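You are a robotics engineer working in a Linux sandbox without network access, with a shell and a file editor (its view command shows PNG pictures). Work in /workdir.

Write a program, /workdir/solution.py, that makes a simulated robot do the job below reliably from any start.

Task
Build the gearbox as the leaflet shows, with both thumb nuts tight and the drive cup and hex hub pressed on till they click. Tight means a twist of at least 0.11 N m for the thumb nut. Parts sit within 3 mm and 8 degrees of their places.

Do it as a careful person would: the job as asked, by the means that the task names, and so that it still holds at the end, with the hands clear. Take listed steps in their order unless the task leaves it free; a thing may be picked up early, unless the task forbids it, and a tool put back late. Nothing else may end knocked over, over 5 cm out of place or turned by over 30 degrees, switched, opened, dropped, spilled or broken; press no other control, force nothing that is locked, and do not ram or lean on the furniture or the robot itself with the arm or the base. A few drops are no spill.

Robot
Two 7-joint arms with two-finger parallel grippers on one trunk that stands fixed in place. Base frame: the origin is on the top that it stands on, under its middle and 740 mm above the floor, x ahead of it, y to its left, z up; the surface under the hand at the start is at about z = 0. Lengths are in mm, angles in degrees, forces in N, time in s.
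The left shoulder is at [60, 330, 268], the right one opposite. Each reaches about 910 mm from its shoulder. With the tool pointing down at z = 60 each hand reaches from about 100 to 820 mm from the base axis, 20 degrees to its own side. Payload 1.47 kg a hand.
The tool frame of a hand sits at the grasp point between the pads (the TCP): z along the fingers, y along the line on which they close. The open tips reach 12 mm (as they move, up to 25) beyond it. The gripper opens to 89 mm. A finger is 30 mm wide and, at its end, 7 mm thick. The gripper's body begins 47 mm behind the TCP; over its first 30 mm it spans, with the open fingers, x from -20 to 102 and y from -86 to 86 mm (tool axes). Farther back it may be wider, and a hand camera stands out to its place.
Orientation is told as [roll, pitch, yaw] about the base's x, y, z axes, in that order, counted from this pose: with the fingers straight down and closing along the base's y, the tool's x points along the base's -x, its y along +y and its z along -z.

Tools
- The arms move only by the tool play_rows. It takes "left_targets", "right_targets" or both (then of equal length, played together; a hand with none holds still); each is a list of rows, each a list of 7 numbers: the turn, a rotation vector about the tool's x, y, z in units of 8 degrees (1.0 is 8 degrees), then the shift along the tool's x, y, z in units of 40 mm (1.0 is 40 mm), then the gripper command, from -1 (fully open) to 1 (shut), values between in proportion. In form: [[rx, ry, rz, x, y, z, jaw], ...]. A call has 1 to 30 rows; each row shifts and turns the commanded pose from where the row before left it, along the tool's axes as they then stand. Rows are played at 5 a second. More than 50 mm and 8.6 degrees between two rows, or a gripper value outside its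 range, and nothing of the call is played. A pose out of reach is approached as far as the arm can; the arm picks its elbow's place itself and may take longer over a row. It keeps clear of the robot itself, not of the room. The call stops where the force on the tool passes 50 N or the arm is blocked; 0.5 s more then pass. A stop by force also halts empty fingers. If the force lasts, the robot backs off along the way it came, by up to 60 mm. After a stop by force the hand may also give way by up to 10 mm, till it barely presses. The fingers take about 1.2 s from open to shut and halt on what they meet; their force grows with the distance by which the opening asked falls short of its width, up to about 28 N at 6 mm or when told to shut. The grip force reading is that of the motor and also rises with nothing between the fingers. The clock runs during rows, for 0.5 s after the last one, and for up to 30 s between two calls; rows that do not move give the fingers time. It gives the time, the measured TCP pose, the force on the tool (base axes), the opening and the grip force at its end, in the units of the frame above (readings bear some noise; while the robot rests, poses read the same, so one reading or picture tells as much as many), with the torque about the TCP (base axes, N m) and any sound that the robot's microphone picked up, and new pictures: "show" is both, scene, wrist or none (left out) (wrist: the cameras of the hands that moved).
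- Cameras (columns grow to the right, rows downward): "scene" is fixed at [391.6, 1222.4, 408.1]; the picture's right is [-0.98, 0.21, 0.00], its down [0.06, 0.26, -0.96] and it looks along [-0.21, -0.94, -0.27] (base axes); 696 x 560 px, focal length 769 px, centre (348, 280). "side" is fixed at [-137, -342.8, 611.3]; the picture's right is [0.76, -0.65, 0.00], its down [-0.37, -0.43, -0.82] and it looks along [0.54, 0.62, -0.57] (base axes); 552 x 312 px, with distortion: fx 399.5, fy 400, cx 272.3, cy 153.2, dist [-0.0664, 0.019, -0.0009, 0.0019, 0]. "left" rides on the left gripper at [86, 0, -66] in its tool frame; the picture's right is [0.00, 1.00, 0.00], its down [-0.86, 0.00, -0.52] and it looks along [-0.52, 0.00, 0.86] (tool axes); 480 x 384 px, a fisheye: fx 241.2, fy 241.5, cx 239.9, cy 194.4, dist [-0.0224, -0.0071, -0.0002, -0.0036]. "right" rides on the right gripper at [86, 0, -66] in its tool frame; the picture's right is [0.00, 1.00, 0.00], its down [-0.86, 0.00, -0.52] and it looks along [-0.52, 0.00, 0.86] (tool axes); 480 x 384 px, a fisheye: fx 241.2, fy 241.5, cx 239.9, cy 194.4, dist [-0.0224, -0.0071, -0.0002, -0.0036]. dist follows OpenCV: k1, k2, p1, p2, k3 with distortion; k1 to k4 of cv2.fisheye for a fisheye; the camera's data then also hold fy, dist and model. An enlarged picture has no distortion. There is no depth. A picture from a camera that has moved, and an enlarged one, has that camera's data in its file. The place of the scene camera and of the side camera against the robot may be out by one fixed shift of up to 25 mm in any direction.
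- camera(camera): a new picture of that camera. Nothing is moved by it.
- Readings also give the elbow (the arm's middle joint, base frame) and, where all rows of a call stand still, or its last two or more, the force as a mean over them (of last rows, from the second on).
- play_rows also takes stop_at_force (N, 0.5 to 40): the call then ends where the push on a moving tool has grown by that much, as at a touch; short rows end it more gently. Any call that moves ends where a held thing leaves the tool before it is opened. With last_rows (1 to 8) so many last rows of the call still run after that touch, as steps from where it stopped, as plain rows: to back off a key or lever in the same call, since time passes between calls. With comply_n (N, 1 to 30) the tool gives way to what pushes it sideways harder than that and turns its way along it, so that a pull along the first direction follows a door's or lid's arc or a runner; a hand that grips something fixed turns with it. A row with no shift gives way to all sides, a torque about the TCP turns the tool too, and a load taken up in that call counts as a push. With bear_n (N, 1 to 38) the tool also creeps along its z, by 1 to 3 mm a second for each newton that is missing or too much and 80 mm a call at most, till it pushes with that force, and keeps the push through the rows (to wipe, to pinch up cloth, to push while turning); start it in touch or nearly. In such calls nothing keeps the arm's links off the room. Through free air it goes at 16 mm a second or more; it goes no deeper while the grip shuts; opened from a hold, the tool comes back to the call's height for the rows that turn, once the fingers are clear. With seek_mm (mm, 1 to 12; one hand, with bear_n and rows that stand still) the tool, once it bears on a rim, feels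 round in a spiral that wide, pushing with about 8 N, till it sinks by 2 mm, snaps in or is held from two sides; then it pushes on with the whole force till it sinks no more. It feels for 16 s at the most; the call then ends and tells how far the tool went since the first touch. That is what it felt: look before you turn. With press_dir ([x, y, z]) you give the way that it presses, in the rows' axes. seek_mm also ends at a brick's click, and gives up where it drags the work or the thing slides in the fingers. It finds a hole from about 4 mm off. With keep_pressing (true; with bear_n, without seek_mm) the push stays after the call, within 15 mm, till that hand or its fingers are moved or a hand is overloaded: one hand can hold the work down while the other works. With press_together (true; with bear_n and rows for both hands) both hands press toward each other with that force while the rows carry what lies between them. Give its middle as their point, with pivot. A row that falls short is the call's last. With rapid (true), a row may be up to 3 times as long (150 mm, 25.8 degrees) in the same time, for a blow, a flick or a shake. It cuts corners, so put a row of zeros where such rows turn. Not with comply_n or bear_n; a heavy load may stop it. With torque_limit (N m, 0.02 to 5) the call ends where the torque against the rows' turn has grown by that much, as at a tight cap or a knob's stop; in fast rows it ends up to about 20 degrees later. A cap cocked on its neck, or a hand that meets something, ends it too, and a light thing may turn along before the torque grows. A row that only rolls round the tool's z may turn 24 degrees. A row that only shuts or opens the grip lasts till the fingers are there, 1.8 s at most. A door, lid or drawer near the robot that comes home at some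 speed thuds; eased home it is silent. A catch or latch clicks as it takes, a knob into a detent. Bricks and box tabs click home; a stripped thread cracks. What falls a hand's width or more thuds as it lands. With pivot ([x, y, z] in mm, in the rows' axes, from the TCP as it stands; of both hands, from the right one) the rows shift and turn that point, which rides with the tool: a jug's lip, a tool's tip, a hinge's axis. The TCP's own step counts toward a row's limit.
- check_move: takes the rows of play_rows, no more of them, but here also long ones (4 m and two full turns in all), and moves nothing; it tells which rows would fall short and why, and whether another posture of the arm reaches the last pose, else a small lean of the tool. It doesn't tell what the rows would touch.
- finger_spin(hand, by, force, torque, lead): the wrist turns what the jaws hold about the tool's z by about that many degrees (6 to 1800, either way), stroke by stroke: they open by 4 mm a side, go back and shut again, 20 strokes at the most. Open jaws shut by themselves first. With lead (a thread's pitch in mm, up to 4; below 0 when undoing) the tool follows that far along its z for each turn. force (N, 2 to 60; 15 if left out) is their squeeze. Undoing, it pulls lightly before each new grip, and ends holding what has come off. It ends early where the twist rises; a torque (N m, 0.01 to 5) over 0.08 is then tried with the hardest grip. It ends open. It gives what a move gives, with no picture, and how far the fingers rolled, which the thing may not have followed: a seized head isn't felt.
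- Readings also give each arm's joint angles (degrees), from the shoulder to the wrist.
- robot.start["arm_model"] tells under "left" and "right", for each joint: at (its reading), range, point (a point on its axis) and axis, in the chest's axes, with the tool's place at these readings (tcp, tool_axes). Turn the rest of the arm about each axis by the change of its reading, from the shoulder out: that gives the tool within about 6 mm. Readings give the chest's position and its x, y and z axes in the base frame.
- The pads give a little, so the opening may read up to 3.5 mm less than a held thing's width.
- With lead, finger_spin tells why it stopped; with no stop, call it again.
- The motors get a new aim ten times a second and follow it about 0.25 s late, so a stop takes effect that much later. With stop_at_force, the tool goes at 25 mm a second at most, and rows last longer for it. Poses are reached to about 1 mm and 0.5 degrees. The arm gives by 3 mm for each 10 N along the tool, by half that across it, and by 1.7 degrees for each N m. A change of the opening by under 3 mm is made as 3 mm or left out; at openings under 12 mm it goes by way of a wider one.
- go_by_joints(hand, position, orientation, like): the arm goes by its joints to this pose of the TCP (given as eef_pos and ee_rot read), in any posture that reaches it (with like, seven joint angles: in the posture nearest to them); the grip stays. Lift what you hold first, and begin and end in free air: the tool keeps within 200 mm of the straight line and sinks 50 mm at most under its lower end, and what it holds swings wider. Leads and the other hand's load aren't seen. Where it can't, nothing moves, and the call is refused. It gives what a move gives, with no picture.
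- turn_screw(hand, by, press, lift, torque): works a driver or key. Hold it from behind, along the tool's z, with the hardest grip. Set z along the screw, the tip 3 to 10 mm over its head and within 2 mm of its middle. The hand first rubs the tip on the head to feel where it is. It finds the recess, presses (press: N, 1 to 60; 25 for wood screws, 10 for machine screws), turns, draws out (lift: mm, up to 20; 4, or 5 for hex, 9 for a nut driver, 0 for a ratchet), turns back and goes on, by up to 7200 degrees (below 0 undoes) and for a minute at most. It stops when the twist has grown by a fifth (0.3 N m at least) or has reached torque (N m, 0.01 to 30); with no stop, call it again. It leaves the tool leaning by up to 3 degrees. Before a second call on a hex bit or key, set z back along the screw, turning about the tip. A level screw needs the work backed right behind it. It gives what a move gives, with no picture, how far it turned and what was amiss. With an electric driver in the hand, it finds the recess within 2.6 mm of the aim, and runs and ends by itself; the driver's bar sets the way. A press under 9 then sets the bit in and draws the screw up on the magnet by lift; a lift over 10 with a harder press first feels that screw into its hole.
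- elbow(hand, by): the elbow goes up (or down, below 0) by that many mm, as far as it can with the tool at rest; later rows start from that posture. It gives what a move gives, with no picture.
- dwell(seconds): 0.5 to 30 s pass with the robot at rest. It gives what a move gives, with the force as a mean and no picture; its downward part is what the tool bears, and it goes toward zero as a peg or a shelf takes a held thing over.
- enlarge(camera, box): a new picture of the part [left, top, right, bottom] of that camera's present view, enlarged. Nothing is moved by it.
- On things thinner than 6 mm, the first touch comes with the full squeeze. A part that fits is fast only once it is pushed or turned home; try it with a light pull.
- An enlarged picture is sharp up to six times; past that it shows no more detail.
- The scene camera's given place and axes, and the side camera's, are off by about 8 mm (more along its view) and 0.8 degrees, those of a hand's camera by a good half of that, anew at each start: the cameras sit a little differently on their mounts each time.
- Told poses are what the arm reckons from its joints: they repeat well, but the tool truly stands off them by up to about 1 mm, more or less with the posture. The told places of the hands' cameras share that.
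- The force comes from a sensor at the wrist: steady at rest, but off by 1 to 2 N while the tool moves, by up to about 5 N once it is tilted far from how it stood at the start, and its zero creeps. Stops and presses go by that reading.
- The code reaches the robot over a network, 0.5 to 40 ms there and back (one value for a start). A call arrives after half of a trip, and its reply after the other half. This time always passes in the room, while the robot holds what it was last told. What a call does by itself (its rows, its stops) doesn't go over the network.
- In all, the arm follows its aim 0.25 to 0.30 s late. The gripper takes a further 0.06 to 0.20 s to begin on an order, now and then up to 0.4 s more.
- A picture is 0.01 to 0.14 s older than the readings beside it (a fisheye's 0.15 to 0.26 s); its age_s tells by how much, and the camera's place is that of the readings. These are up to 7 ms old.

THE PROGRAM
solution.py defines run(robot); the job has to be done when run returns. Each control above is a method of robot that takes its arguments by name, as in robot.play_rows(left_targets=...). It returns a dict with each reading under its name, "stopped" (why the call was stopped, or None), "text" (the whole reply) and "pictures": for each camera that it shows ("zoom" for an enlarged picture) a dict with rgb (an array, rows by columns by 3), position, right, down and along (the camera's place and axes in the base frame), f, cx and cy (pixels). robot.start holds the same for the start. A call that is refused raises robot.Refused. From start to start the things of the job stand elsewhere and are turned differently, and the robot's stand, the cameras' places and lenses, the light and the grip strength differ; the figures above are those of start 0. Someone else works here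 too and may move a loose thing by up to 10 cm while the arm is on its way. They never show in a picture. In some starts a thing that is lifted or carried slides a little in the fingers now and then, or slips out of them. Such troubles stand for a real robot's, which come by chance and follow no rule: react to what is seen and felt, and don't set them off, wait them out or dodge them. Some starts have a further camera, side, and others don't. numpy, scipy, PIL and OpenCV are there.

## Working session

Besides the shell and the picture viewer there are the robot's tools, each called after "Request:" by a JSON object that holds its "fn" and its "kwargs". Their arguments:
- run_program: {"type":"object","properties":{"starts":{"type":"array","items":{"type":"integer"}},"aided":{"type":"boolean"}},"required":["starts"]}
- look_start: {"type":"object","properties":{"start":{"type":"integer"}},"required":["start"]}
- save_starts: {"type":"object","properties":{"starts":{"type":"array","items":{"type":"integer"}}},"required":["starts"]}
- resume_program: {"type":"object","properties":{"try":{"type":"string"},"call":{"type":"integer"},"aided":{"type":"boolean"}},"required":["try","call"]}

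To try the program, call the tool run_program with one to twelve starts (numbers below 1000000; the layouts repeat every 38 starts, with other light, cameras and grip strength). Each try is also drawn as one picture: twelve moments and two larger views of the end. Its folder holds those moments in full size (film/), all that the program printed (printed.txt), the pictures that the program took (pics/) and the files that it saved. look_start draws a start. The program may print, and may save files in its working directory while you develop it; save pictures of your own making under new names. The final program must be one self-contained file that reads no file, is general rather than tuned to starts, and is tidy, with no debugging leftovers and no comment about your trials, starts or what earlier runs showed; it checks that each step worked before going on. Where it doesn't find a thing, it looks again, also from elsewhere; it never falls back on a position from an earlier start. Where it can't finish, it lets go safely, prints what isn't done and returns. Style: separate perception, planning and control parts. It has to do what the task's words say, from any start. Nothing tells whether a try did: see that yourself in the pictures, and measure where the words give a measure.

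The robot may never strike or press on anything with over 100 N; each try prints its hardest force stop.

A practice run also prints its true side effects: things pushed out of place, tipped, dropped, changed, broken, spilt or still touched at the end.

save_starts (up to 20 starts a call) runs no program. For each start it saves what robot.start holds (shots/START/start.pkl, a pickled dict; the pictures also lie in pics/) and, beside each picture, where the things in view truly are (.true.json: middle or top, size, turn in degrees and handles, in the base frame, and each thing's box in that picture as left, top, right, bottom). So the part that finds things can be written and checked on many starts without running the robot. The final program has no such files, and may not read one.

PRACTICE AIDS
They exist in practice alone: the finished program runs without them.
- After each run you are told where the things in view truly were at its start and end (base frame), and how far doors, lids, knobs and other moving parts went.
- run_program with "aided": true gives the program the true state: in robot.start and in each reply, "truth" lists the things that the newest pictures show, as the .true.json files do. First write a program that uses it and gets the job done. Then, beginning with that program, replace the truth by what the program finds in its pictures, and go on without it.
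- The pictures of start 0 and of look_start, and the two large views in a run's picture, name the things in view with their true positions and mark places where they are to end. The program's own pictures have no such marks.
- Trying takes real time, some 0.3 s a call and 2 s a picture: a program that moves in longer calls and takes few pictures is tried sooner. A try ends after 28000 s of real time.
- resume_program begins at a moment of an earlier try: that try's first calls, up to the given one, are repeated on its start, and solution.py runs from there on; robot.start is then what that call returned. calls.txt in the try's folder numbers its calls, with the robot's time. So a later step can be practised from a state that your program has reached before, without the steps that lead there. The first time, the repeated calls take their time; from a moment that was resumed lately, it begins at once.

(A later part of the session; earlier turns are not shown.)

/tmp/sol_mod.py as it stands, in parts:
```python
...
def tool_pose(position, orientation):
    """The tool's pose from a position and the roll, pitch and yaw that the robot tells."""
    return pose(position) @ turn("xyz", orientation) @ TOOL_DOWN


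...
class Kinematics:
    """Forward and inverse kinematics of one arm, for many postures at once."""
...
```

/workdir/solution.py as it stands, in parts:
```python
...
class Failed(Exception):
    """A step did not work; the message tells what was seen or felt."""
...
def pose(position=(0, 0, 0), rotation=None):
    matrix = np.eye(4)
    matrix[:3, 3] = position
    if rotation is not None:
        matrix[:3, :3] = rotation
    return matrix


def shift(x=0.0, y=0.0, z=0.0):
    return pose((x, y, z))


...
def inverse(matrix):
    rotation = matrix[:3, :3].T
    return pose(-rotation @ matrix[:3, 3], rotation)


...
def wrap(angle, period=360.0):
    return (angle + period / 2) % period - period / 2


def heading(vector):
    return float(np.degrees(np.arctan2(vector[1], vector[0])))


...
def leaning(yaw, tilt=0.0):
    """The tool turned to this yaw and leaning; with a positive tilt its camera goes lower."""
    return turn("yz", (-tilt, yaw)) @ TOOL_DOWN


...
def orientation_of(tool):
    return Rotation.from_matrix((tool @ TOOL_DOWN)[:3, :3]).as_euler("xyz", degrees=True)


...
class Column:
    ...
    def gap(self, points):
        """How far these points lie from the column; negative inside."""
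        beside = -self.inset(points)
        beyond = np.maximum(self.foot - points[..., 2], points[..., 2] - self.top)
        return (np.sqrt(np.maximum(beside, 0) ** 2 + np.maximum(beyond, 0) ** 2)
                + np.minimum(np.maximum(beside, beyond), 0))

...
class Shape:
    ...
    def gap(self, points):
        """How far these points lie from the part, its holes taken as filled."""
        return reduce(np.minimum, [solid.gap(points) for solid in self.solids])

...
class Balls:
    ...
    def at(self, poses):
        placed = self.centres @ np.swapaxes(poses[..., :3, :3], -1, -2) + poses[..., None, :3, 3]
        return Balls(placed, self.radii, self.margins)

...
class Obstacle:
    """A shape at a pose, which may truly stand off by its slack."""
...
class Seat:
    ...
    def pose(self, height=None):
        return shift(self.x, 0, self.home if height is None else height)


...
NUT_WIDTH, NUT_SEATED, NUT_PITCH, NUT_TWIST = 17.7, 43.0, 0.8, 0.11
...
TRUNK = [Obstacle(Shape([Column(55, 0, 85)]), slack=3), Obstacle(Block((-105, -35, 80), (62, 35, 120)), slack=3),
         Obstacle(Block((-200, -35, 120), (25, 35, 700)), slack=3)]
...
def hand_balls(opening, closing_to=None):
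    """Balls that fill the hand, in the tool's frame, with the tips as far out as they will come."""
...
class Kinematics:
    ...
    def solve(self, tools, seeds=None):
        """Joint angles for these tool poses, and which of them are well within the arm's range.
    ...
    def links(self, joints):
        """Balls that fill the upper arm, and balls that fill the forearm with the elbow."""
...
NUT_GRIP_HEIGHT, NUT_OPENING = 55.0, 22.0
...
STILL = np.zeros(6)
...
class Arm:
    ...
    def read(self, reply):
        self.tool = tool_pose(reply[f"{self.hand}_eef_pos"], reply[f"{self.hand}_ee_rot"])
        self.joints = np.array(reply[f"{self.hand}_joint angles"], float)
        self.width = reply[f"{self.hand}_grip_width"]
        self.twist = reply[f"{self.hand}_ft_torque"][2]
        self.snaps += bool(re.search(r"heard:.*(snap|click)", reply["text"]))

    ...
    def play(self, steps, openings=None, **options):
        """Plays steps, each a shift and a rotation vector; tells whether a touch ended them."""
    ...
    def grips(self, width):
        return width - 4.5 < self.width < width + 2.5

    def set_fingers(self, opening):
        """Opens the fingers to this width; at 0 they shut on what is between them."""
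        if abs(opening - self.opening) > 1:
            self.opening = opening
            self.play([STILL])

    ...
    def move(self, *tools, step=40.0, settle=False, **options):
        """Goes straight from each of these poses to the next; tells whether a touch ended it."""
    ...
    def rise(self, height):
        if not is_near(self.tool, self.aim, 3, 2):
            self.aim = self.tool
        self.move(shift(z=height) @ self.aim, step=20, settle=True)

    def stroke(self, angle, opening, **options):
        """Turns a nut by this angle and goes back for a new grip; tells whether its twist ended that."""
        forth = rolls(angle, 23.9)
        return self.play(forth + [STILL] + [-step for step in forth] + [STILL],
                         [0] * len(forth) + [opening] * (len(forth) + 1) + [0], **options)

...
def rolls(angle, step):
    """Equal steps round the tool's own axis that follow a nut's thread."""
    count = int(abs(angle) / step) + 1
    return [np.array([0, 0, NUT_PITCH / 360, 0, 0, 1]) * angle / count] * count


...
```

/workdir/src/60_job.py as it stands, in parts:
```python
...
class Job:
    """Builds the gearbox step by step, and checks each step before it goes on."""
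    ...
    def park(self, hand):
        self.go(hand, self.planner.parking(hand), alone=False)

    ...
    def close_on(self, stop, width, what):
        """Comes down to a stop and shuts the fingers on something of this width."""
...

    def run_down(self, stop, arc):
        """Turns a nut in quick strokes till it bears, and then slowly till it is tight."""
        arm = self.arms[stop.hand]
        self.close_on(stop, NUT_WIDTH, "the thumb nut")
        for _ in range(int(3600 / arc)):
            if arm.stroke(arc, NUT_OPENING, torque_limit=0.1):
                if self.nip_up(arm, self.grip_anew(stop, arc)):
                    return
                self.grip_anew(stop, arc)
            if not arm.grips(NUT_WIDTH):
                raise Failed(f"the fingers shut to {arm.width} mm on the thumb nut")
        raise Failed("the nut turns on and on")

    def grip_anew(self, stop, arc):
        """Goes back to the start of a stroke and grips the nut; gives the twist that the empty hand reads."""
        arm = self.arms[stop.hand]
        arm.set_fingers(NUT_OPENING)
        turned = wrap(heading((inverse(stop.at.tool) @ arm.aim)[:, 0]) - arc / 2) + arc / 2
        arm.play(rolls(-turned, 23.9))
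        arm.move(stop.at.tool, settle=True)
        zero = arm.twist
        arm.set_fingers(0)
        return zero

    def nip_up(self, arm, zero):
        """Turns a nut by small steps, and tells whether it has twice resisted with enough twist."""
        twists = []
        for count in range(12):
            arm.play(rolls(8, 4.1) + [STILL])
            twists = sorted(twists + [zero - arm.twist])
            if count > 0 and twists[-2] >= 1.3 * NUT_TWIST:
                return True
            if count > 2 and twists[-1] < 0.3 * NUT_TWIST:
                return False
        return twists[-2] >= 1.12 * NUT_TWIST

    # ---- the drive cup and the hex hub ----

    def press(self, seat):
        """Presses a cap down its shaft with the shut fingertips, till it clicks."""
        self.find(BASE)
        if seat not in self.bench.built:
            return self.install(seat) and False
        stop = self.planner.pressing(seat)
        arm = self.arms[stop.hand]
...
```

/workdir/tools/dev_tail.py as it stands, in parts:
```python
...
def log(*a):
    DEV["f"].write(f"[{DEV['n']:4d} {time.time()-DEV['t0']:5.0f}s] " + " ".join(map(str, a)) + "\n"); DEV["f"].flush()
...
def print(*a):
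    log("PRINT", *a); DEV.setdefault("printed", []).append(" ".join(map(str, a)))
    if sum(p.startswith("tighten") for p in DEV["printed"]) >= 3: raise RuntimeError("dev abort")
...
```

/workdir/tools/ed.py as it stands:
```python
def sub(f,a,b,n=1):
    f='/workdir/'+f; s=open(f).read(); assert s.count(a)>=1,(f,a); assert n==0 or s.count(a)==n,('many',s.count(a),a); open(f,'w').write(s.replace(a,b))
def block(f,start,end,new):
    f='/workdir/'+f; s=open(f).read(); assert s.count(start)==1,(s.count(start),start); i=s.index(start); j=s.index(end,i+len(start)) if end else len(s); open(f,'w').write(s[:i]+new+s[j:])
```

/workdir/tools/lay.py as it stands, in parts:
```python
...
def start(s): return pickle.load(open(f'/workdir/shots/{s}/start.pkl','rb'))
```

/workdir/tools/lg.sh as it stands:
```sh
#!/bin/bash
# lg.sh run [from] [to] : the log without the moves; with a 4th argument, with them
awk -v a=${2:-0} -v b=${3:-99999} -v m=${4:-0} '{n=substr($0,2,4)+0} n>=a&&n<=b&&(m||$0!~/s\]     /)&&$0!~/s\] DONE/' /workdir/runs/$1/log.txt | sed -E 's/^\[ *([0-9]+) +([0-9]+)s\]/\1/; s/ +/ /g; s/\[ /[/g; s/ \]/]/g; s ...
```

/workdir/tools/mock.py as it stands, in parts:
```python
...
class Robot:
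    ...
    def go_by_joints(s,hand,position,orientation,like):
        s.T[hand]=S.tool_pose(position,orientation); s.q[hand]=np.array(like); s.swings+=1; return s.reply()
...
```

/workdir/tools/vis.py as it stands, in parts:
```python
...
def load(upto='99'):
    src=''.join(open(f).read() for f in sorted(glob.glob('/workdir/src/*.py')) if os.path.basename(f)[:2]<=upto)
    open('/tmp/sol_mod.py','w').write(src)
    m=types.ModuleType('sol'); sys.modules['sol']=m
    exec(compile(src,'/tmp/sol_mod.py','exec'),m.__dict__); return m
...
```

```bash
cd /workdir; n=$(grep -m1 "STEP tighten" runs/025_start39/log.txt | cut -c2-5); awk -v a=$n '{n=substr($0,2,4)+0} n>=a' runs/025_start39/log.txt | sed -E 's/^\[ *([0-9]+) +([0-9]+)s\]/\1/; s/ +/ /g; s/\[ /[/g; s/ \]/]/g; s/\. /.0 /g; s/; the comm[^|]*//; s/\{.torque_limit.: 0.1\}/TL/; s/stopped in row ([0-9]+) \([a-z ]*\): the torque[^|]*/STOP\1 /' | cut -c1-190 | head -70
```

```text
awk: fatal: cannot open file `{n=substr($0,2,4)+0} n>=a' for reading: No such file or directory
```

```bash
cd /workdir && tools/lg.sh 025_start41 60 100 1 | cut -c1-200; grep REFUSED runs/025_start41/log.txt | cut -c1-420
```

```text
60 play_ r 1 [390.0 -330.5 349.9] [0.2 0.0 179.9] w 34.1 F [0.3 0.0 0.] Tz 0.0 2s 
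61 go_by l [420.8 411.8 362.9] [-0.2 0.0 -150.2] w 88.9 F [-0.4 0.3 -0.1] Tz 0.0 3s 
62 go_by l [225.0 615.4 350.] [0.2 0.1 -120.] w 88.9 F [-0.5 0.1 0.2] Tz 0.0 2s 
64 go_by r [161.0 162.7 115.4] [0.1 -0.3 -89.9] w 34.1 F [-0.1 -0.1 0.3] Tz -0.01 3s 
66 measure bearing rack r 0.97 [141.5 207.0 0.6] t0.3 h91.4 moved [2.8 3.2 0.4]
67 measure bearing r 0.83 [163.2 165.5 12.8] t0.3 h83.8 moved [1.8 2.7 -0.2]
67 close_on the bearing right [163.1 165.3 40.7] lean 0 cost 2.5
68 play_ r 16 {'saf': 5} [163.3 165.5 40.4] [0.3 0.3 -90.] w 34.1 F [0.0 0.1 0.5] Tz 0.0 4s 
69 play_ r 1 [163.3 165.3 40.2] [0.3 0.3 -89.9] w 22.1 F [0.0 0.1 0.6] Tz 0.0 3s 
70 play_ r 6 [163.0 166.2 115.9] [0.3 0.3 -90.] w 22.1 F [0.2 0.2 -0.2] Tz 0.0 3s 
71 go_by r [285.2 127.6 112.6] [0.3 0.3 -89.9] w 22.1 F [-0.2 0.1 0.1] Tz 0.0 3s 
73 load bearing 0.86 raw/used [-1.4 -0.3 1.9] [-0.2 -0.2 0.8] 0.9
74 measure base r 0.64 [272.5 98.7 0.4] t0.7 h-115.2 moved [0.1 0.2 0.4]
75 play_ r 16 {'saf': 4.0} [285.8 126.4 41.5] [0.7 1.2 -89.9] w 22.1 F [0.0 0.0 0.4] Tz 0.0 5s 
76 play_ r 4 {'saf': 4.0} [286.1 127.0 35.7] [0.7 1.2 -89.9] w 22.1 F [0.1 -0.5 2.7] Tz 0.0 2s 
76 lower IN bearing in the base True foot 7.5
77 play_ r 1 [286.3 127.1 35.5] [0.7 1.2 -89.9] w 28.9 F [0.9 0.0 2.5] Tz 0.01 2s 
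78 play_ r 6 [286.0 127.3 109.5] [0.7 1.2 -89.9] w 28.9 F [-0.1 -0.1 0.2] Tz -0.01 2s 
79 measure base r 0.66 [269.3 99.1 0.2] t0.5 h-115.3 moved [-3.2 0.4 -0.2]
80 seated IN bearing in the base 5.08 0.78 [0.0 0.0 5.1] t0.9
80 STEP fit the middle bearing in the base
81 play_ r 1 [286.0 127.2 109.3] [0.7 1.2 -89.9] w 34.1 F [-0.2 -0.2 0.3] Tz -0.01 1s 
82 REFUSED go_by_joints {'hand': 'right', 'position': [160.02072309314616, 204.60021962761454, 115.92414328308762], 'orientation': [-0.018055257901808005, -2.708381933800
82 PRINT fit the middle bearing in the base: a move of the right arm was refused: it found no way there; nothing moved
83 REFUSED go_by_joints {'hand': 'right', 'position': [160.02072309314616, 204.60021962761454, 115.92414328308762], 'orientation': [-0.009004173898842399, -0.015649853860
83 PRINT fit the middle bearing in the base: a move of the right arm was refused: it found no way there; nothing moved
84 REFUSED go_by_joints {'hand': 'right', 'position': [160.02072309314616, 204.60021962761454, 115.92414328308762], 'orientation': [0.00464688379183343, 0.017447049696923
84 PRINT fit the middle bearing in the base: a move of the right arm was refused: it found no way there; nothing moved
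85 REFUSED go_by_joints {'hand': 'right', 'position': [160.02072309314616, 204.60021962761454, 115.92414328308762], 'orientation': [-0.015622770234892112, -0.009051084114
85 PRINT fit the middle bearing in the base: a move of the right arm was refused: it found no way there; nothing moved
85 GIVEN UP fit the middle bearing in the base
85 STEP take the hands away
86 go_by r [268.1 91.6 219.5] [0.8 1.2 -90.] w 34.1 F [0.1 0.3 -0.1] Tz -0.01 1s 
87 go_by r [466.6 -317.5 293.3] [0.6 0.8 -165.] w 34.1 F [0.1 0.2 0.6] Tz 0.0 3s 
88 go_by r [224.3 -616.1 349.9] [0.1 -0.1 119.8] w 34.1 F [-0.2 0.1 0.] Tz 0.0 2s 
89 PRINT Not done: fit the middle bearing in the base; fit the OUT bearing in the base; fit the input gear; fit the cluster gear; fit the output gear; fit the cover; fit 
[  82   159s] REFUSED go_by_joints {'hand': 'right', 'position': [160.02072309314616, 204.60021962761454, 115.92414328308762], 'orientation': [-0.018055257901808005, -2.708381933800035e-05, -104.99999999573265], 'like': [79.39615106201916, 21.2443218489899, 0.0, 108.53514784357016, 0.02535699830158933, 50.22510259279345, 4.3881359213413305]} it found no way there; nothing moved
[  83   160s] REFUSED go_by_joints {'hand': 'right', 'position': [160.02072309314616, 204.60021962761454, 115.92414328308762], 'orientation': [-0.009004173898842399, -0.015649853860318055, -164.9999987702933], 'like': [79.39964640018775, 21.245105489980872, 0.0, 108.53397365421928, 0.025357072995205954, 50.225493311615566, 64.39163138709512]} it found no way there; nothing moved
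[  84   161s] REFUSED go_by_joints {'hand': 'right', 'position': [160.02072309314616, 204.60021962761454, 115.92414328308762], 'orientation': [0.00464688379183343, 0.017447049696923136, 7.075077240574721e-07], 'like': [79.3946703748303, 21.253135416070208, 0.0, 108.52196414850492, 0.025359108714127387, 50.22947264353204, -100.61334412301002]} it found no way there; nothing moved
[  85   162s] REFUSED go_by_joints {'hand': 'right', 'position': [160.02072309314616, 204.60021962761454, 115.92414328308762], 'orientation': [-0.015622770234892112, -0.009051084114704856, -134.99999876602595], 'like': [79.3979632148264, 21.243949233051566, 0.0, 108.53570422059319, 0.025356854563312936, 50.22491892051271, 34.38994808099653]} it found no way there; nothing moved
```

```bash
cd /workdir && cat > tools/tg.sh <<'E'
#!/bin/bash
# tg.sh run from to : the log with moves, compact, for tightening
awk -v a=$2 -v b=${3:-99999} '{n=substr($0,2,4)+0} n>=a&&n<=b' /workdir/runs/$1/log.txt | sed -E 's/^\[ *([0-9]+) +([0-9]+)s\]/\1/; s/ +/ /g; s/\[ /[/g; s/ \]/]/g; s/\. /.0 /g; s/; the comm[^|]*//; s/\{.torque_limit.: 0.1\}/TL/; s/stop_at_force/saf/; s/stopped in row ([0-9]+) \([a-z ]*\): the torque[^|]*/STOP\1 /; s/play_ //' | cut -c1-190
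E
chmod +x tools/tg.sh; grep -n "STEP tighten" runs/025_start39/log.txt | head -1; tools/tg.sh 025_start39 218 275
```

```text
223:[ 216   455s] STEP tighten the IN thumb nut
218 go_by l [397.0 418.0 249.6] [-0.2 0.4 135.] w 25.0 F [0.1 -0.5 0.] Tz -0.01 3s 
219 go_by l [224.5 615.6 350.4] [-0.1 0.0 -120.] w 25.0 F [0.0 -0.3 -0.1] Tz -0.01 3s 
221 go_by r [457.5 -163.8 259.8] [-16.5 21.9 -140.4] w 18.9 F [-0.6 -0.3 0.1] Tz -0.03 2s 
222 go_by r [238.5 94.4 147.2] [0.1 34.9 -75.8] w 18.9 F [0.1 0.0 0.] Tz 0.01 3s 
224 measure base r 0.56 [295.0 128.0 -0.] t0.6 h-151.0 moved [-0.4 -0.9 0.3]
224 close_on the gearbox right [237.3 94.7 72.7] lean 34 cost 1.9
225 r 16 {'saf': 5} [238.0 94.6 72.3] [0.1 34.5 -75.9] w 18.9 F [-0.1 0.2 0.2] Tz 0.01 4s 
226 r 1 [238.0 94.7 72.3] [0.0 34.5 -76.] w 4.8 F [0.0 0.3 0.2] Tz -0.02 3s 
227 l 1 [224.9 615.6 350.1] [-0.1 0.0 -120.1] w 21.8 F [0.1 -0.4 -0.1] Tz -0.01 5s 
228 go_by l [397.2 417.6 248.4] [-0.3 -0.1 -90.2] w 21.8 F [0.0 -0.4 0.] Tz -0.01 11s 
229 go_by l [347.3 158.2 150.2] [0.1 0.3 -60.1] w 21.8 F [0.3 -0.4 0.] Tz -0.01 9s 
231 measure base l 0.68 [295.5 127.6 -0.7] t1.6 h-150.8 moved [0.5 -0.4 -0.7]
231 close_on the thumb nut left [347.0 158.1 75.6] lean 0 cost 0.4
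232 l 17 {'saf': 5} [346.6 158.5 75.1] [0.0 0.0 -60.1] w 21.8 F [0.1 -0.5 0.1] Tz -0.01 17s | [237.9 94.6 72.3] 4.8 J [28 -9 3 156 1 33 150]
233 l 1 [346.8 158.6 75.1] [0.0 0.0 -60.1] w 17.6 F [0.7 -0.2 0.2] Tz 0.0 5s | [237.8 94.6 72.3] 4.8 J [28 -9 3 156 1 33 150]
234 l 22 TL [347.2 158.0 75.3] [-0.1 0.0 -59.8] w 17.3 F [0.2 -0.7 0.1] Tz 0.01 34s | [237.7 94.5 72.3] 4.8 J [24 -9 7 156 2 33 150]
235 l 22 TL [347.0 158.5 76.] [0.0 0.0 -59.9] w 17.6 F [-1.3 -1.5 0.3] Tz 0.0 28s | [238.0 94.5 72.3] 4.8 J [24 -9 7 156 2 34 150]
236 l 22 TL [346.9 158.0 76.1] [0.1 0.0 -60.1] w 17.6 F [-0.1 -0.6 0.1] Tz 0.01 28s | [237.6 94.5 72.3] 4.8 J [26 -9 5 156 1 33 150]
237 l 22 TL [346.8 158.0 75.4] [0.1 -0.2 -59.7] w 17.6 F [-0.5 -1.3 0.2] Tz 0.0 28s | [237.7 94.5 72.3] 4.8 J [27 -9 4 156 1 33 150]
238 l 22 TL [346.7 158.3 75.4] [0.1 -0.1 -60.] w 17.6 F [-0.6 -1.0 -0.2] Tz 0.01 32s | [237.8 94.5 72.3] 4.8 J [28 -9 3 156 1 33 150]
239 l 22 TL [346.9 158.1 75.8] [0.0 0.1 -59.9] w 17.6 F [-0.3 -0.7 0.] Tz -0.02 39s | [237.9 94.4 72.3] 4.8 J [24 -9 7 156 2 34 150]
240 l 22 TL [346.8 158.2 75.6] [0.1 0.0 -60.] w 17.6 F [0.0 -0.8 0.] Tz 0.01 37s | [237.7 94.5 72.3] 4.8 J [25 -9 6 156 2 33 150]
241 l 22 TL [346.8 158.1 75.4] [0.1 -0.2 -60.1] w 17.9 F [0.0 -1.3 -0.1] Tz 0.0 53s | [237.7 94.5 72.3] 4.8 J [27 -9 4 156 1 33 150]
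242 l 22 TL [346.8 158.2 75.1] [-0.1 -0.1 -59.9] w 17.9 F [-0.4 -0.3 -0.2] Tz -0.01 41s | [237.7 94.5 72.3] 4.8 J [28 -9 3 156 1 33 150]
243 l 22 TL [346.8 158.0 76.1] [0.2 0.0 -60.2] w 17.9 F [0.2 -0.6 0.] Tz 0.0 36s | [237.6 94.4 72.3] 4.8 J [28 -9 3 156 1 33 150]
244 l 22 TL [347.4 158.1 75.9] [0.0 0.0 -116.6] w 17.6 F [-1.0 -1.0 0.5] Tz -0.03 6s STOP5 | [237.7 94.4 72.3] 4.8 J [32 -9 -1 156 0 34 95]
245 l 1 [347.4 158.1 75.9] [0.0 0.0 -116.6] w 21.8 F [-0.2 -0.7 -0.3] Tz -0.02 3s | [237.6 94.5 72.3] 4.8 J [32 -9 -1 156 0 34 94]
246 l 3 [348.3 158.2 76.] [0.0 0.0 -59.8] w 21.8 F [-0.3 -0.8 0.] Tz -0.02 4s | [237.5 94.5 72.3] 4.8 J [25 -9 6 156 2 33 150]
247 l 3 [347.3 157.8 75.7] [0.0 0.0 -59.8] w 21.8 F [-0.1 -0.8 -0.3] Tz -0.02 3s | [237.1 94.6 72.5] 4.8 J [25 -9 6 156 2 33 150]
248 l 1 [347.1 157.6 75.6] [-0.1 0.0 -59.8] w 17.6 F [-1.0 -1.5 -0.2] Tz -0.03 4s | [237.2 94.7 72.5] 4.8 J [25 -9 6 156 2 34 150]
249 l 3 [347.2 157.4 75.6] [-0.1 0.0 -67.7] w 17.6 F [-0.3 -0.9 -0.1] Tz 0.05 5s | [237.0 94.8 72.5] 4.8 J [26 -9 5 156 2 34 142]
250 l 3 [347.2 157.3 75.6] [-0.1 0.0 -75.7] w 17.6 F [-0.3 -1.5 -0.2] Tz 0.08 5s | [237.0 94.8 72.5] 4.8 J [26 -9 5 156 1 34 134]
251 l 3 [347.2 157.6 75.6] [-0.1 -0.1 -83.9] w 17.6 F [0.0 -1.1 0.] Tz 0.08 5s | [236.9 95.0 72.5] 4.8 J [27 -9 4 156 1 33 126]
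252 l 3 [347.3 157.4 75.8] [0.0 -0.1 -91.5] w 17.6 F [0.5 -1.5 -0.2] Tz 0.11 4s | [236.9 94.9 72.5] 4.8 J [28 -9 3 156 1 33 119]
253 l 1 [347.2 158.5 75.5] [0.0 -0.1 -92.] w 21.8 F [-0.2 -0.7 -0.2] Tz -0.02 4s | [237.0 94.7 72.5] 4.8 J [28 -9 3 156 1 33 118]
254 l 2 [347.2 158.1 75.5] [0.0 -0.1 -59.7] w 21.8 F [0.1 -0.5 -0.3] Tz -0.02 4s | [237.0 94.6 72.5] 4.8 J [24 -9 7 156 2 33 150]
255 l 3 [347.2 158.2 75.4] [0.0 -0.1 -60.] w 21.8 F [0.1 -0.5 -0.3] Tz -0.02 4s | [237.0 94.6 72.5] 4.8 J [24 -9 7 156 2 33 149]
256 l 1 [347.0 158.1 75.4] [0.0 -0.1 -60.] w 17.6 F [-0.6 -1.1 -0.3] Tz -0.03 5s | [237.2 94.6 72.5] 4.8 J [24 -9 7 156 2 33 149]
257 l 22 TL [346.9 158.1 75.4] [0.0 -0.1 -60.7] w 17.3 F [-0.8 -0.1 0.6] Tz -0.1 4s STOP2 | [237.2 94.5 72.5] 4.8 J [24 -9 8 156 2 33 148]
258 l 1 [346.9 158.1 75.4] [0.0 -0.1 -60.6] w 21.8 F [0.0 -0.6 0.1] Tz -0.02 4s | [237.1 94.5 72.5] 4.8 J [24 -9 8 156 2 33 148]
259 l 1 [346.9 158.2 75.3] [0.0 -0.1 -59.9] w 21.8 F [-0.2 -0.6 0.2] Tz -0.01 3s | [237.1 94.5 72.5] 4.8 J [24 -9 8 156 2 33 149]
260 l 3 [346.9 158.1 75.3] [0.0 -0.1 -59.9] w 21.8 F [-0.2 -0.5 0.2] Tz -0.02 4s | [237.1 94.6 72.5] 4.8 J [24 -9 8 156 2 33 149]
261 l 1 [346.9 158.1 75.3] [0.0 -0.1 -59.9] w 17.6 F [-0.2 -0.7 0.1] Tz -0.01 5s | [237.1 94.6 72.5] 4.8 J [24 -9 8 156 2 33 149]
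262 l 3 [347.3 157.5 75.5] [0.0 -0.2 -67.6] w 17.6 F [0.7 -1.4 -0.3] Tz 0.14 5s | [236.6 95.1 72.5] 4.8 J [24 -9 7 156 2 33 142]
263 l 3 [347.7 157.4 75.5] [0.0 -0.3 -75.5] w 17.9 F [2.3 -0.3 -0.1] Tz 0.14 4s | [236.8 94.7 72.5] 4.8 J [25 -9 6 156 2 33 134]
264 l 3 [348.0 157.8 75.4] [0.1 0.1 -83.7] w 17.9 F [2.2 -0.1 -0.3] Tz 0.07 4s | [236.6 94.5 72.5] 4.8 J [26 -9 6 156 1 33 126]
265 l 3 [348.2 158.0 75.4] [0.0 0.0 -91.7] w 17.6 F [3.3 0.2 -0.1] Tz 0.09 4s | [236.1 94.3 72.3] 4.8 J [26 -9 5 156 1 33 118]
266 l 1 [347.2 158.0 75.5] [0.0 0.0 -91.7] w 21.8 F [0.2 -0.6 -0.1] Tz -0.02 5s | [237.5 94.3 72.5] 4.8 J [26 -9 5 156 1 33 118]
267 l 2 [347.2 157.9 76.4] [0.1 0.0 -59.6] w 21.8 F [0.0 -0.6 0.] Tz -0.02 3s | [237.4 94.4 72.5] 4.8 J [23 -9 9 156 2 34 150]
268 l 3 [347.1 158.0 76.2] [0.0 0.0 -59.8] w 21.8 F [-0.1 -0.6 0.1] Tz -0.01 3s | [237.4 94.4 72.5] 4.8 J [23 -9 9 156 2 34 149]
269 l 1 [346.9 157.9 76.2] [0.0 0.0 -59.9] w 17.6 F [-0.8 -0.8 0.1] Tz -0.02 3s | [237.5 94.5 72.5] 4.8 J [23 -9 9 156 2 34 149]
270 l 22 TL [347.1 158.0 76.1] [0.1 0.0 -64.4] w 17.6 F [-0.6 0.7 0.3] Tz -0.16 4s STOP2 | [237.8 93.8 72.5] 4.8 J [22 -9 9 156 2 34 145]
271 l 1 [347.2 158.0 76.1] [0.0 0.0 -64.4] w 21.8 F [-0.1 -0.7 -0.1] Tz -0.02 6s | [237.3 94.8 72.5] 4.8 J [22 -9 9 156 2 34 145]
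272 l 1 [347.2 158.1 76.] [0.0 0.0 -59.8] w 21.8 F [-0.1 -0.6 -0.1] Tz -0.02 3s | [237.3 94.8 72.5] 4.8 J [22 -9 10 156 3 34 149]
273 l 3 [347.2 158.0 76.] [0.0 0.0 -59.9] w 21.8 F [0.0 -0.5 -0.2] Tz -0.02 4s | [237.3 94.8 72.5] 4.8 J [22 -9 10 156 3 34 149]
274 l 1 [347.0 157.9 75.9] [0.0 0.0 -59.9] w 17.6 F [-1.1 -1.1 -0.1] Tz -0.06 3s | [237.7 95.1 72.6] 4.8 J [22 -9 10 156 3 34 149]
275 l 3 [347.6 157.9 75.9] [0.0 -0.1 -67.6] w 17.3 F [0.7 -0.7 -0.1] Tz 0.08 4s | [236.7 95.1 72.5] 4.8 J [22 -9 9 156 3 33 141]
```

```bash
cd /workdir && tools/tg.sh 025_start39 275 400 | awk '/ l 3 /{for(i=1;i<=NF;i++) if($i=="Tz") printf "%s:%s ", $1,$(i+1); next} / TL /{for(i=1;i<=NF;i++) if($i=="Tz") printf "\nTL %s:%s  ", $1,$(i+1); next} !/ l [12] /{print ""; print substr($0,1,150)}' | head -70
```

```text
275:0.08 276:0.13 277:0.15 278:0.13 281:-0.02 
TL 283:-0.14  286:-0.02 288:0.05 289:0.14 290:0.18 291:0.17 294:-0.02 
TL 296:-0.01  299:-0.02 301:-0.02 302:-0.01 303:-0.02 304:-0.02 307:-0.01 
308 PRINT tighten the IN thumb nut: the fingers shut to 0.0 mm on the thumb nut

310 l 6 [346.4 158.5 149.8] [0.0 -0.1 -60.1] w 16.0 F [-0.4 -0.7 -0.2] Tz -0.01 4s | [235.4 95.3 72.3] 4.8 J [18 -21 13 151 6 50 146]

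311 r 1 [235.4 95.4 72.3] [0.2 34.5 -75.9] w 16.0 F [-0.3 0.0 -0.2] Tz -0.02 2s | [346.4 158.4 149.7] 16.0 J [63 8 3 142 84 20 -117]

312 r 6 [235.6 95.0 147.5] [0.2 34.5 -75.9] w 16.0 F [-0.2 -0.1 -0.2] Tz -0.02 1s | [346.4 158.4 149.7] 16.0 J [62 -5 2 145 61 25 -94]

313 r 1 [235.6 95.0 147.4] [0.2 34.5 -75.9] w 18.9 F [-0.1 -0.1 -0.1] Tz -0.01 1s | [346.4 158.4 149.7] 16.0 J [62 -5 2 145 61 25 -94]

314 go_by l [224.4 615.8 350.1] [0.1 -0.2 -119.8] w 16.0 F [-0.5 -0.6 -0.1] Tz -0.01 3s | [235.5 95.1 147.4] 18.9 J [-62 -28 1 124 1 85 -1]

315 dwell l [224.9 615.7 350.] [0.1 -0.2 -119.8] w 16.0 F [-0.5 -0.6 -0.2] Tz -0.01 1s | [235.6 95.0 147.4] 18.9 J [-62 -28 1 124 1 85 0]

316 go_by r [233.7 89.0 145.8] [1.6 49.0 -104.8] w 18.9 F [-0.6 -0.1 -0.4] Tz -0.04 2s | [224.9 615.6 350.] 16.0 J [57 1 2 164 -19 -34 5]

317 dwell r [234.0 89.0 145.6] [1.6 49.0 -104.7] w 18.9 F [-0.4 -0.2 -0.4] Tz -0.02 1s | [224.9 615.7 350.] 16.0 J [57 1 2 164 -19 -34 5]

318 measure base r 0.25 [298.7 114.6 0.7] t3.5 h-151.4 moved [3.3 -13.0 1.4]

320 identify base r [306.9 121.9] 0.70 [296.9 116.1 0.3] t0.3 h-163.3 cpu 2

320 PRINT tighten the IN thumb nut: the base is not where it was

321 go_by r [233.8 96.2 149.] [-0.3 34.8 -73.5] w 18.9 F [-0.3 -0.1 -0.4] Tz -0.03 4s | [224.9 615.6 350.] 16.0 J [63 -5 0 144 60 27 -95]

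322 dwell r [234.1 95.8 148.5] [-0.3 34.7 -73.6] w 18.9 F [-0.3 0.0 -0.3] Tz -0.04 1s | [225.0 615.6 350.1] 16.0 J [63 -5 0 144 60 27 -95]

323 measure base r 0.63 [297.4 115.6 0.2] t1.0 h-163.2 moved [0.5 -0.5 -0.1]

323 close_on the gearbox right [234.1 95.7 72.7] lean 34 cost 1.9

324 r 16 {'saf': 5} [234.0 95.1 72.2] [0.3 34.3 -73.3] w 18.9 F [-0.3 0.0 -0.1] Tz -0.03 4s | [224.9 615.5 350.1] 16.0 J [63 8 2 142 82 22 -117]

325 r 1 [234.0 95.1 72.1] [0.3 34.3 -73.3] w 4.8 F [0.1 0.0 0.] Tz -0.02 3s | [225.0 615.5 350.1] 16.0 J [63 8 2 142 82 22 -117]

327 go_by l [409.2 411.1 249.1] [-0.3 0.2 -90.1] w 22.1 F [-0.2 -0.5 -0.4] Tz -0.01 7s | [233.9 95.1 72.1] 4.8 J [-14 -22 1 135 0 67 77]

328 go_by l [353.9 133.3 150.9] [0.2 -0.2 -60.1] w 22.1 F [-0.1 -0.4 -0.2] Tz -0.02 7s | [233.9 95.1 72.1] 4.8 J [31 -16 3 148 1 49 153]

329 dwell l [354.3 133.4 151.1] [0.1 -0.2 -60.1] w 22.1 F [0.1 -0.4 -0.2] Tz -0.02 2s | [233.9 95.1 72.1] 4.8 J [31 -16 3 147 1 49 153]

330 measure base l 0.67 [296.8 115.3 -0.9] t0.4 h-162.7 moved [-0.6 -0.3 -1.1]

330 close_on the thumb nut left [353.8 133.5 76.] lean 0 cost 0.4

331 l 17 {'saf': 5} [354.4 133.3 77.1] [0.1 -0.3 -60.1] w 22.1 F [-0.4 -0.2 3.7] Tz -0.02 13s | [234.0 95.1 72.1] 4.8 J [30 -6 4 152 1 34 153]

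TL 333:-0.11  336:-0.01 338:0.06 339:0.06 340:0.12 341:0.12 344:-0.01 
TL 346:-0.1  349:-0.01 351:0.1 352:0.06 353:0.12 354:0.14 357:-0.01 
TL 359:-0.07  362:-0.01 364:0.14 365:0.1 366:0.12 367:0.21 370:-0.01 
TL 372:-0.09  375:-0.01 377:0.13 378:0.1 379:0.08 380:0.17 383:-0.01 
TL 385:-0.01  388:-0.01 390:-0.01 391:-0.01 392:0.0 393:-0.01 396:-0.01 
397 PRINT tighten the IN thumb nut: the fingers shut to 0.0 mm on the thumb nut

397 Traceback (most recent call last):
```

```bash
cd /workdir && python - <<'E'
import sys; sys.path.insert(0,'tools')
from ed import *
block('src/60_job.py','    def run_down(self, stop, arc):','    # ---- the drive cup','''    def run_down(self, stop, arc):
        """Turns a nut in quick strokes till it bears, and then slowly till it is tight."""
        arm = self.arms[stop.hand]
        self.close_on(stop, NUT_WIDTH, "the thumb nut")
        for _ in range(int(3600 / arc)):
            if arm.stroke(arc, NUT_OPENING, torque_limit=0.1) and self.nip_up(stop, arc):
                return
            if not arm.grips(NUT_WIDTH):
                raise Failed(f"the fingers shut to {arm.width} mm on the thumb nut")
        raise Failed("the nut turns on and on")

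    def nip_up(self, stop, arc):
        """Turns a nut by small steps till it has twice resisted enough; gives up if it still runs freely."""
        arm, twists = self.arms[stop.hand], []
        for surplus in (1.28, 1.2, 1.12):
            zero = self.grip_anew(stop, arc)
            for _ in range(7):
                arm.play(rolls(8, 4.1) + [STILL])
                twists.append(arm.twist - zero)
                if sum(twist >= surplus * NUT_TWIST for twist in twists) >= 2:
                    return True
            if max(twists) < 0.4 * NUT_TWIST:
                self.grip_anew(stop, arc)
                return False
        raise Failed(f"the fingers slip on the nut at {max(twists):.2f} N m")

    def grip_anew(self, stop, arc):
        """Goes back to the start of a stroke and grips the nut; gives the twist that the empty hand reads."""
        arm = self.arms[stop.hand]
        arm.set_fingers(NUT_OPENING)
        zero = arm.twist
        turned = wrap(heading((inverse(stop.at.tool) @ arm.aim)[:, 0]) - arc / 2) + arc / 2
        arm.play(rolls(-turned, 23.9))
        arm.move(stop.at.tool)
        zero = (zero + arm.twist) / 2
        arm.set_fingers(0)
        return zero

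''')
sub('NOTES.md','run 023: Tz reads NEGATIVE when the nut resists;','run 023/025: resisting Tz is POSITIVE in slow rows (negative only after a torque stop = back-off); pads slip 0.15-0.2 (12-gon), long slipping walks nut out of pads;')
E
cat src/*.py > solution.py && cat >> solution.py <<'E'

def run(robot):
    np.set_printoptions(suppress=True, precision=0)
    f = open("log.txt", "w")
    J = Job(robot); arm = J.arms["right"]; K = arm.kinematics; L = J.arms["left"]
    arm.rise(370 - arm.tool[2, 3]); L.rise(100); J.bench.span = (-300, 600); J.park("left"); arm.set_fingers(34)
    def gaps(q, T):
        b = hand_balls(34).at(T[None]); up, fore = K.links(q[None]); lu, lf = L.kinematics.links(L.joints[None])
        out = {}
        for n, o in dict(puck=TRUNK[0], brk=TRUNK[1], pole=TRUNK[2], stand=L.kinematics.stand, lup=Obstacle(lu), lfore=Obstacle(lf)).items():
            for m, bb in dict(h=b, f=fore).items():
                g = o.gap(bb.centres, np.inf)[0] - bb.radii
                if g.min() < 90: out[n + "-" + m] = f"{g.min():.0f}@{g.argmin()}"
        return out
    def to(T):
        q = K.solve(T[None])[0][0]
        r = robot.go_by_joints(hand="right", position=T[:3, 3].tolist(), orientation=orientation_of(T).tolist(), like=q.tolist())
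        arm.read(r); arm.aim = T
        return q, r
    f.write(f"left {L.joints}\n")
    for centre, bearing, far, yaw, tilt in [((60, 330), -52, 230, -90, 0), ((60, 330), -25, 230, -90, 0), ((60, 330), -70, 230, -90, 0), ((60, 330), -52, 230, 120, -30),
                                 ((0, 0), 25, 170, 180, 0), ((0, 0), 55, 220, 180, 0), ((0, 0), -20, 170, 160, 0), ((0, 0), -77, 190, 180, 0), ((0, 0), -77, 190, -90, 0)]:
        way = np.array([np.cos(np.radians(bearing)), np.sin(np.radians(bearing)), 0])
        P = lambda r: pose(np.r_[centre, 118] + r * way) @ leaning(yaw, tilt)
        last = None
        try: to(shift(330, 0, 200) @ leaning(yaw))
        except robot.Refused: pass
        for r in range(far, 50, -12):
            try:
                q = K.solve(P(r)[None])[0][0]
                g = gaps(q, P(r))
                if min([float(v.split("@")[0]) for v in g.values()] + [99]) < 2: f.write("   own model stops\n"); break
                q, rep = to(P(r)); last = r
                if rep["stopped"]: f.write(rep["stopped"] + "\n"); break
            except robot.Refused as e:
                break
        f.write(f"{centre} b{bearing} yaw{yaw} t{tilt}: ok {last} refused {r} {g}\n")
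        if last:
            for name, moves in (("in", [-10 * way] * 8), ("down", [np.array([0, 0, -15.0])] * 6)):
                rows = [[0, 0, 0, *(P(last)[:3, :3].T @ m / 40).tolist(), 0.23] for m in moves]
                t = robot.check_move(right_targets=rows)["text"]
                f.write(f"      {name}: {t[:260]}\n")
        f.flush()
E
python -c "import solution"
```

```text
(no output)
```

Request:
{"fn": "run_program", "kwargs": {"starts": [16], "aided": true}}

```text
start 16: the program ran to its end; ended at 56 s after 57 calls; force stops 0; side effects: none; picture: runs/026_start16/film.png
truly, at the start (base frame, mm): gearbox base middle [322.0, 470.0, 27.0], turned 90.0 degrees; skate bearing middle [162.0, 555.0, 17.0], turned -90.0 degrees; skate bearing middle [163.0, 513.0, 17.0], turned -90.0 degrees; skate bearing middle [163.0, 471.0, 17.0], turned -90.0 degrees; skate bearing middle [204.0, 555.0, 17.0], turned -90.0 degrees; skate bearing middle [205.0, 513.0, 17.0], turned -90.0 degrees; skate bearing middle [205.0, 471.0, 17.0], turned -90.0 degrees; input gear middle [403.0, 124.0, 28.0], turned 39.0 degrees; cluster gear middle [237.0, 365.0, 21.0], turned -84.0 degrees; output gear middle [63.0, 180.0, 28.0], turned -105.0 degrees; gearbox cover middle [378.0, 300.0, 16.0], turned 75.0 degrees; thumb nut middle [455.0, 56.0, 7.0], turned 128.0 degrees; thumb nut middle [274.0, 277.0, 7.0], turned -11.0 degrees; drive cup middle [139.0, 404.0, 8.0], turned -145.0 degrees; hex hub middle [406.0, 32.0, 8.0], turned -67.0 degrees; short spring middle [265.0, 780.0, 9.0], turned -90.0 degrees
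truly, at the end (base frame, mm): gearbox base middle [322.0, 470.0, 27.0], turned 90.0 degrees; skate bearing middle [162.0, 555.0, 17.0], turned -90.0 degrees; skate bearing middle [163.0, 513.0, 17.0], turned -90.0 degrees; skate bearing middle [163.0, 471.0, 17.0], turned -90.0 degrees; skate bearing middle [204.0, 555.0, 17.0], turned -90.0 degrees; skate bearing middle [205.0, 513.0, 17.0], turned -90.0 degrees; skate bearing middle [205.0, 471.0, 17.0], turned -90.0 degrees; input gear middle [403.0, 124.0, 28.0], turned 39.0 degrees; cluster gear middle [237.0, 365.0, 21.0], turned -84.0 degrees; output gear middle [63.0, 180.0, 28.0], turned -105.0 degrees; gearbox cover middle [378.0, 300.0, 16.0], turned 75.0 degrees; thumb nut middle [455.0, 56.0, 7.0], turned 128.0 degrees; thumb nut middle [274.0, 277.0, 7.0], turned -11.0 degrees; drive cup middle [139.0, 404.0, 8.0], turned -145.0 degrees; hex hub middle [406.0, 32.0, 8.0], turned -67.0 degrees; gear rack middle [245.0, 145.0, 6.0], turned -90.0 degrees
```

```bash
cd /workdir && cat runs/026_start16/log.txt | tr -d "'" | cut -c1-300
```

```text
left [-61. -29.   1. 124.   0.  85.  -0.]
(60, 330) b-52 yaw-90 t0: ok 182 refused 170 {pole-f: 41@3, stand-h: 23@62, lup-h: 18@62, lup-f: 71@0}
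      in: right hand would fall short: row 1, 2, 3, 4, 5, 6, 7, 8 (row 1: the arm would meet the other arm; short by 9.0 mm and 0.0 degrees; no clear posture reaches the last pose from here)
      down: every row is in reach
(60, 330) b-25 yaw-90 t0: ok 194 refused 182 {pole-f: 53@5, stand-h: 52@58, stand-f: 84@0, lup-h: 30@61, lup-f: 69@0}
      in: right hand would fall short: row 1, 2, 3, 4, 5, 6, 7, 8 (row 1: the arm would meet the other arm; short by 8.0 mm and 0.0 degrees; no clear posture reaches the last pose from here)
      down: every row is in reach
(60, 330) b-70 yaw-90 t0: ok 194 refused 182 {pole-f: 22@2, stand-h: 11@62, lup-h: 8@62, lup-f: 81@0}
      in: right hand would fall short: row 1, 2, 3, 4, 5, 6, 7, 8 (row 1: the arm would meet the other arm; short by 4.0 mm and 0.0 degrees; no clear posture reaches the last pose from here)
      down: every row is in reach
   own model stops
(60, 330) b-52 yaw120 t-30: ok None refused 230 {pole-f: 18@4, stand-h: -4@68, stand-f: 39@0, lup-h: -19@68, lup-f: 10@0, lfore-f: 88@1}
   own model stops
(0, 0) b25 yaw180 t0: ok 110 refused 98 {puck-h: 20@1, brk-h: 9@0, pole-h: -8@65, pole-f: -5@0}
      in: right hand would fall short: row 6, 7, 8 (row 6: the arm would meet the robots body; short by 4.0 mm and 0.0 degrees; no clear posture reaches the last pose from here)
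      down: every row is in reach
(0, 0) b55 yaw180 t0: ok None refused 220 {pole-f: 20@3, stand-h: 33@58, lup-h: 12@61, lup-f: 66@0}
   own model stops
(0, 0) b-20 yaw160 t0: ok 110 refused 98 {puck-h: 28@0, brk-h: 11@0, pole-h: -3@65, pole-f: 32@0}
      in: right hand would fall short: row 7, 8 (row 7: the arm would meet the robots body; short by 10.0 mm and 0.0 degrees; no clear posture reaches the last pose from here)
      down: every row is in reach
(0, 0) b-77 yaw180 t0: ok None refused 190 {brk-h: 88@58, pole-h: 80@58}
(0, 0) b-77 yaw-90 t0: ok None refused 190 {puck-h: 87@62, brk-h: 63@62, pole-h: 36@62}
```

```bash
cd /workdir && python - <<'E'
import sys; sys.path.insert(0,'tools')
from vis import *; from lay import *
S=load(); st=start(0); np.set_printoptions(suppress=True,precision=0,linewidth=200)
K={h:S.Kinematics(st['arm_model'][h],np.array(st['chest position'])) for h in S.HANDS}
for hp,hr,sp,y0,arc in (([319.7,174.3,73.2],[.4,34.8,-31.9],[291.6,297.4,77.4],-36.2,216),([238,94.7,72.3],[0,34.5,-76],[347,158,75.6],-60,228)):
    H=S.tool_pose(hp,hr); qh=K['right'].solve(H[None])[0][0]; u,f=K['right'].links(qh); hb=S.hand_balls(5).at(H[None])
    for a in np.linspace(0,arc,7):
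        T=S.tool_pose(sp,[0,0,y0-a]); q=K['left'].solve(T[None])[0]; b=S.hand_balls(22).at(T[None]); lu,lf=K['left'].links(q)
        def g(A,B):
            d=np.linalg.norm(A.centres[0][:,None]-B.centres[0][None],axis=2)-A.radii[:,None]-B.radii[None]; i,j=np.unravel_index(d.argmin(),d.shape); return f'{d.min():.0f}@{i},{j}'
        print(int(a),'hh',g(b,hb),'hf',g(b,f),'fh',g(lf,hb),'ff',g(lf,f))
print(len(S.hand_balls(22).radii)); print(np.c_[S.hand_balls(22).centres,S.hand_balls(22).radii][[*range(26,32),*range(58,70)][:20] if 0 else slice(54,None)])
E
sed -n '/^class Obstacle/,/^class [A-Z]/p' src/10_solids.py | head -60; sed -n '/^class Balls/,/^class [A-Z]/p' src/10_solids.py | head -50
```

```text
0 hh 31@60,62 hf 144@67,0 fh 115@0,62 ff 173@0,0
36 hh 17@65,62 hf 144@67,0 fh 115@0,62 ff 173@0,0
72 hh 16@65,62 hf 144@67,0 fh 115@0,62 ff 173@0,0
108 hh 32@29,62 hf 144@67,0 fh 115@0,62 ff 173@0,0
144 hh 28@29,62 hf 144@67,0 fh 115@0,62 ff 173@0,0
180 hh 19@62,27 hf 144@67,0 fh 115@0,62 ff 173@0,0
216 hh 7@62,62 hf 138@62,0 fh 115@0,62 ff 173@0,0
0 hh 24@58,27 hf 134@67,0 fh 83@0,62 ff 123@0,0
38 hh 41@65,29 hf 134@67,0 fh 83@0,62 ff 123@0,0
76 hh 34@65,28 hf 134@67,0 fh 83@0,62 ff 123@0,0
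114 hh 30@65,62 hf 134@67,0 fh 83@0,62 ff 123@0,0
152 hh 20@27,27 hf 134@67,0 fh 83@0,62 ff 123@0,0
190 hh 29@27,27 hf 134@67,0 fh 83@0,62 ff 123@0,0
228 hh -0@62,28 hf 134@67,0 fh 83@0,62 ff 123@0,0
69
[[   4.  -20.   12.    4.]
 [   4.  -20.    3.    4.]
 [   4.  -20.   -7.    4.]
 [   0.  -23.  -27.   17.]
 [   0.  -44.  -45.   20.]
 [   0.  -22.  -72.   30.]
 [   0.  -16. -105.   38.]
 [   0.  -16. -135.   38.]
 [  92.    0.  -68.   22.]
 [  70.    0.  -95.   10.]
 [  50.    0. -120.   10.]
 [ -46.    0.  -95.   24.]
 [   0.    0. -170.   45.]
 [   0.    0. -210.   45.]
 [   0.    0. -247.   45.]]
class Obstacle:
    """A shape at a pose, which may truly stand off by its slack."""
    shape: object
    pose: np.ndarray = field(default_factory=pose)
    slack: float = 0.0

    def gap(self, points, exact_within):
        """How far these points lie from it; farther than exact_within, at least how far."""
        local = apply(inverse(self.pose), points)
        gap = np.linalg.norm(local - self.shape.middle, axis=-1) - self.shape.size
        near = gap < exact_within + self.slack
        if near.any():
            gap[near] = self.shape.gap(local[near])
        return gap - self.slack


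def ring(radius, height):
    return Column(radius, height, height).rim(height)


def upright_line(xy, foot, top, spacing=0.7):
    heights = np.arange(foot, top, spacing)
    line = np.tile([*xy, 0, 0, 0, 1.0], (len(heights), 1))
    line[:, 2] = heights
    return line


def polygon(sides, radius):
    angles = np.arange(sides) * 2 * np.pi / sides
    return np.c_[radius * np.cos(angles), radius * np.sin(angles)]


def box(x, y):
    return np.array([(-x, -y), (x, -y), (x, y), (-x, y)], float)


def hull_of(circles):
    """The outline drawn tight round circles (x, y, radius)."""
    points = np.vstack([polygon(48, radius) + (x, y) for x, y, radius in circles])
    return cv2.convexHull(points.astype(np.float32))[:, 0]


def rounded_box(x, y, radius):
    return hull_of([(*corner, radius) for corner in box(x - radius, y - radius)])


def toothed(teeth, module=1.25):
    """A gear's outline, with one tooth on the x axis."""
    pitch = teeth * module / 2
    flank = [(pitch - 1.25 * module, 0.9), (pitch, 0.72), (pitch + 0.95 * module, 0.3)]
    tooth = [(r, -w) for r, w in flank] + [(r, w) for r, w in flank[::-1]]
    polar = np.array([(r, 2 * np.pi * k / teeth + w * module / r)
                      for k in range(teeth) for r, w in tooth])
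    return polar[:, :1] * np.c_[np.cos(polar[:, 1]), np.sin(polar[:, 1])]


class Balls:
    """Balls, each with the margin that it is to keep; centres may hold many placings of them."""

    def __init__(self, centres, radii, margins):
        self.centres, self.radii, self.margins = centres, radii, margins

    def __add__(self, other):
        return Balls(np.concatenate([self.centres, other.centres], axis=-2),
                     np.r_[self.radii, other.radii], np.r_[self.margins, other.margins])

    def at(self, poses):
        placed = self.centres @ np.swapaxes(poses[..., :3, :3], -1, -2) + poses[..., None, :3, 3]
        return Balls(placed, self.radii, self.margins)

    @cached_property
    def middle(self):
        return self.centres.reshape(-1, 3).mean(axis=0)

    @cached_property
    def size(self):
        return float((np.linalg.norm(self.centres - self.middle, axis=-1) + self.radii).max())

    def gap(self, points):
        return (cdist(points, self.centres.reshape(-1, 3)) - self.radii).min(axis=1)


@dataclass(eq=False)
class Obstacle:
```

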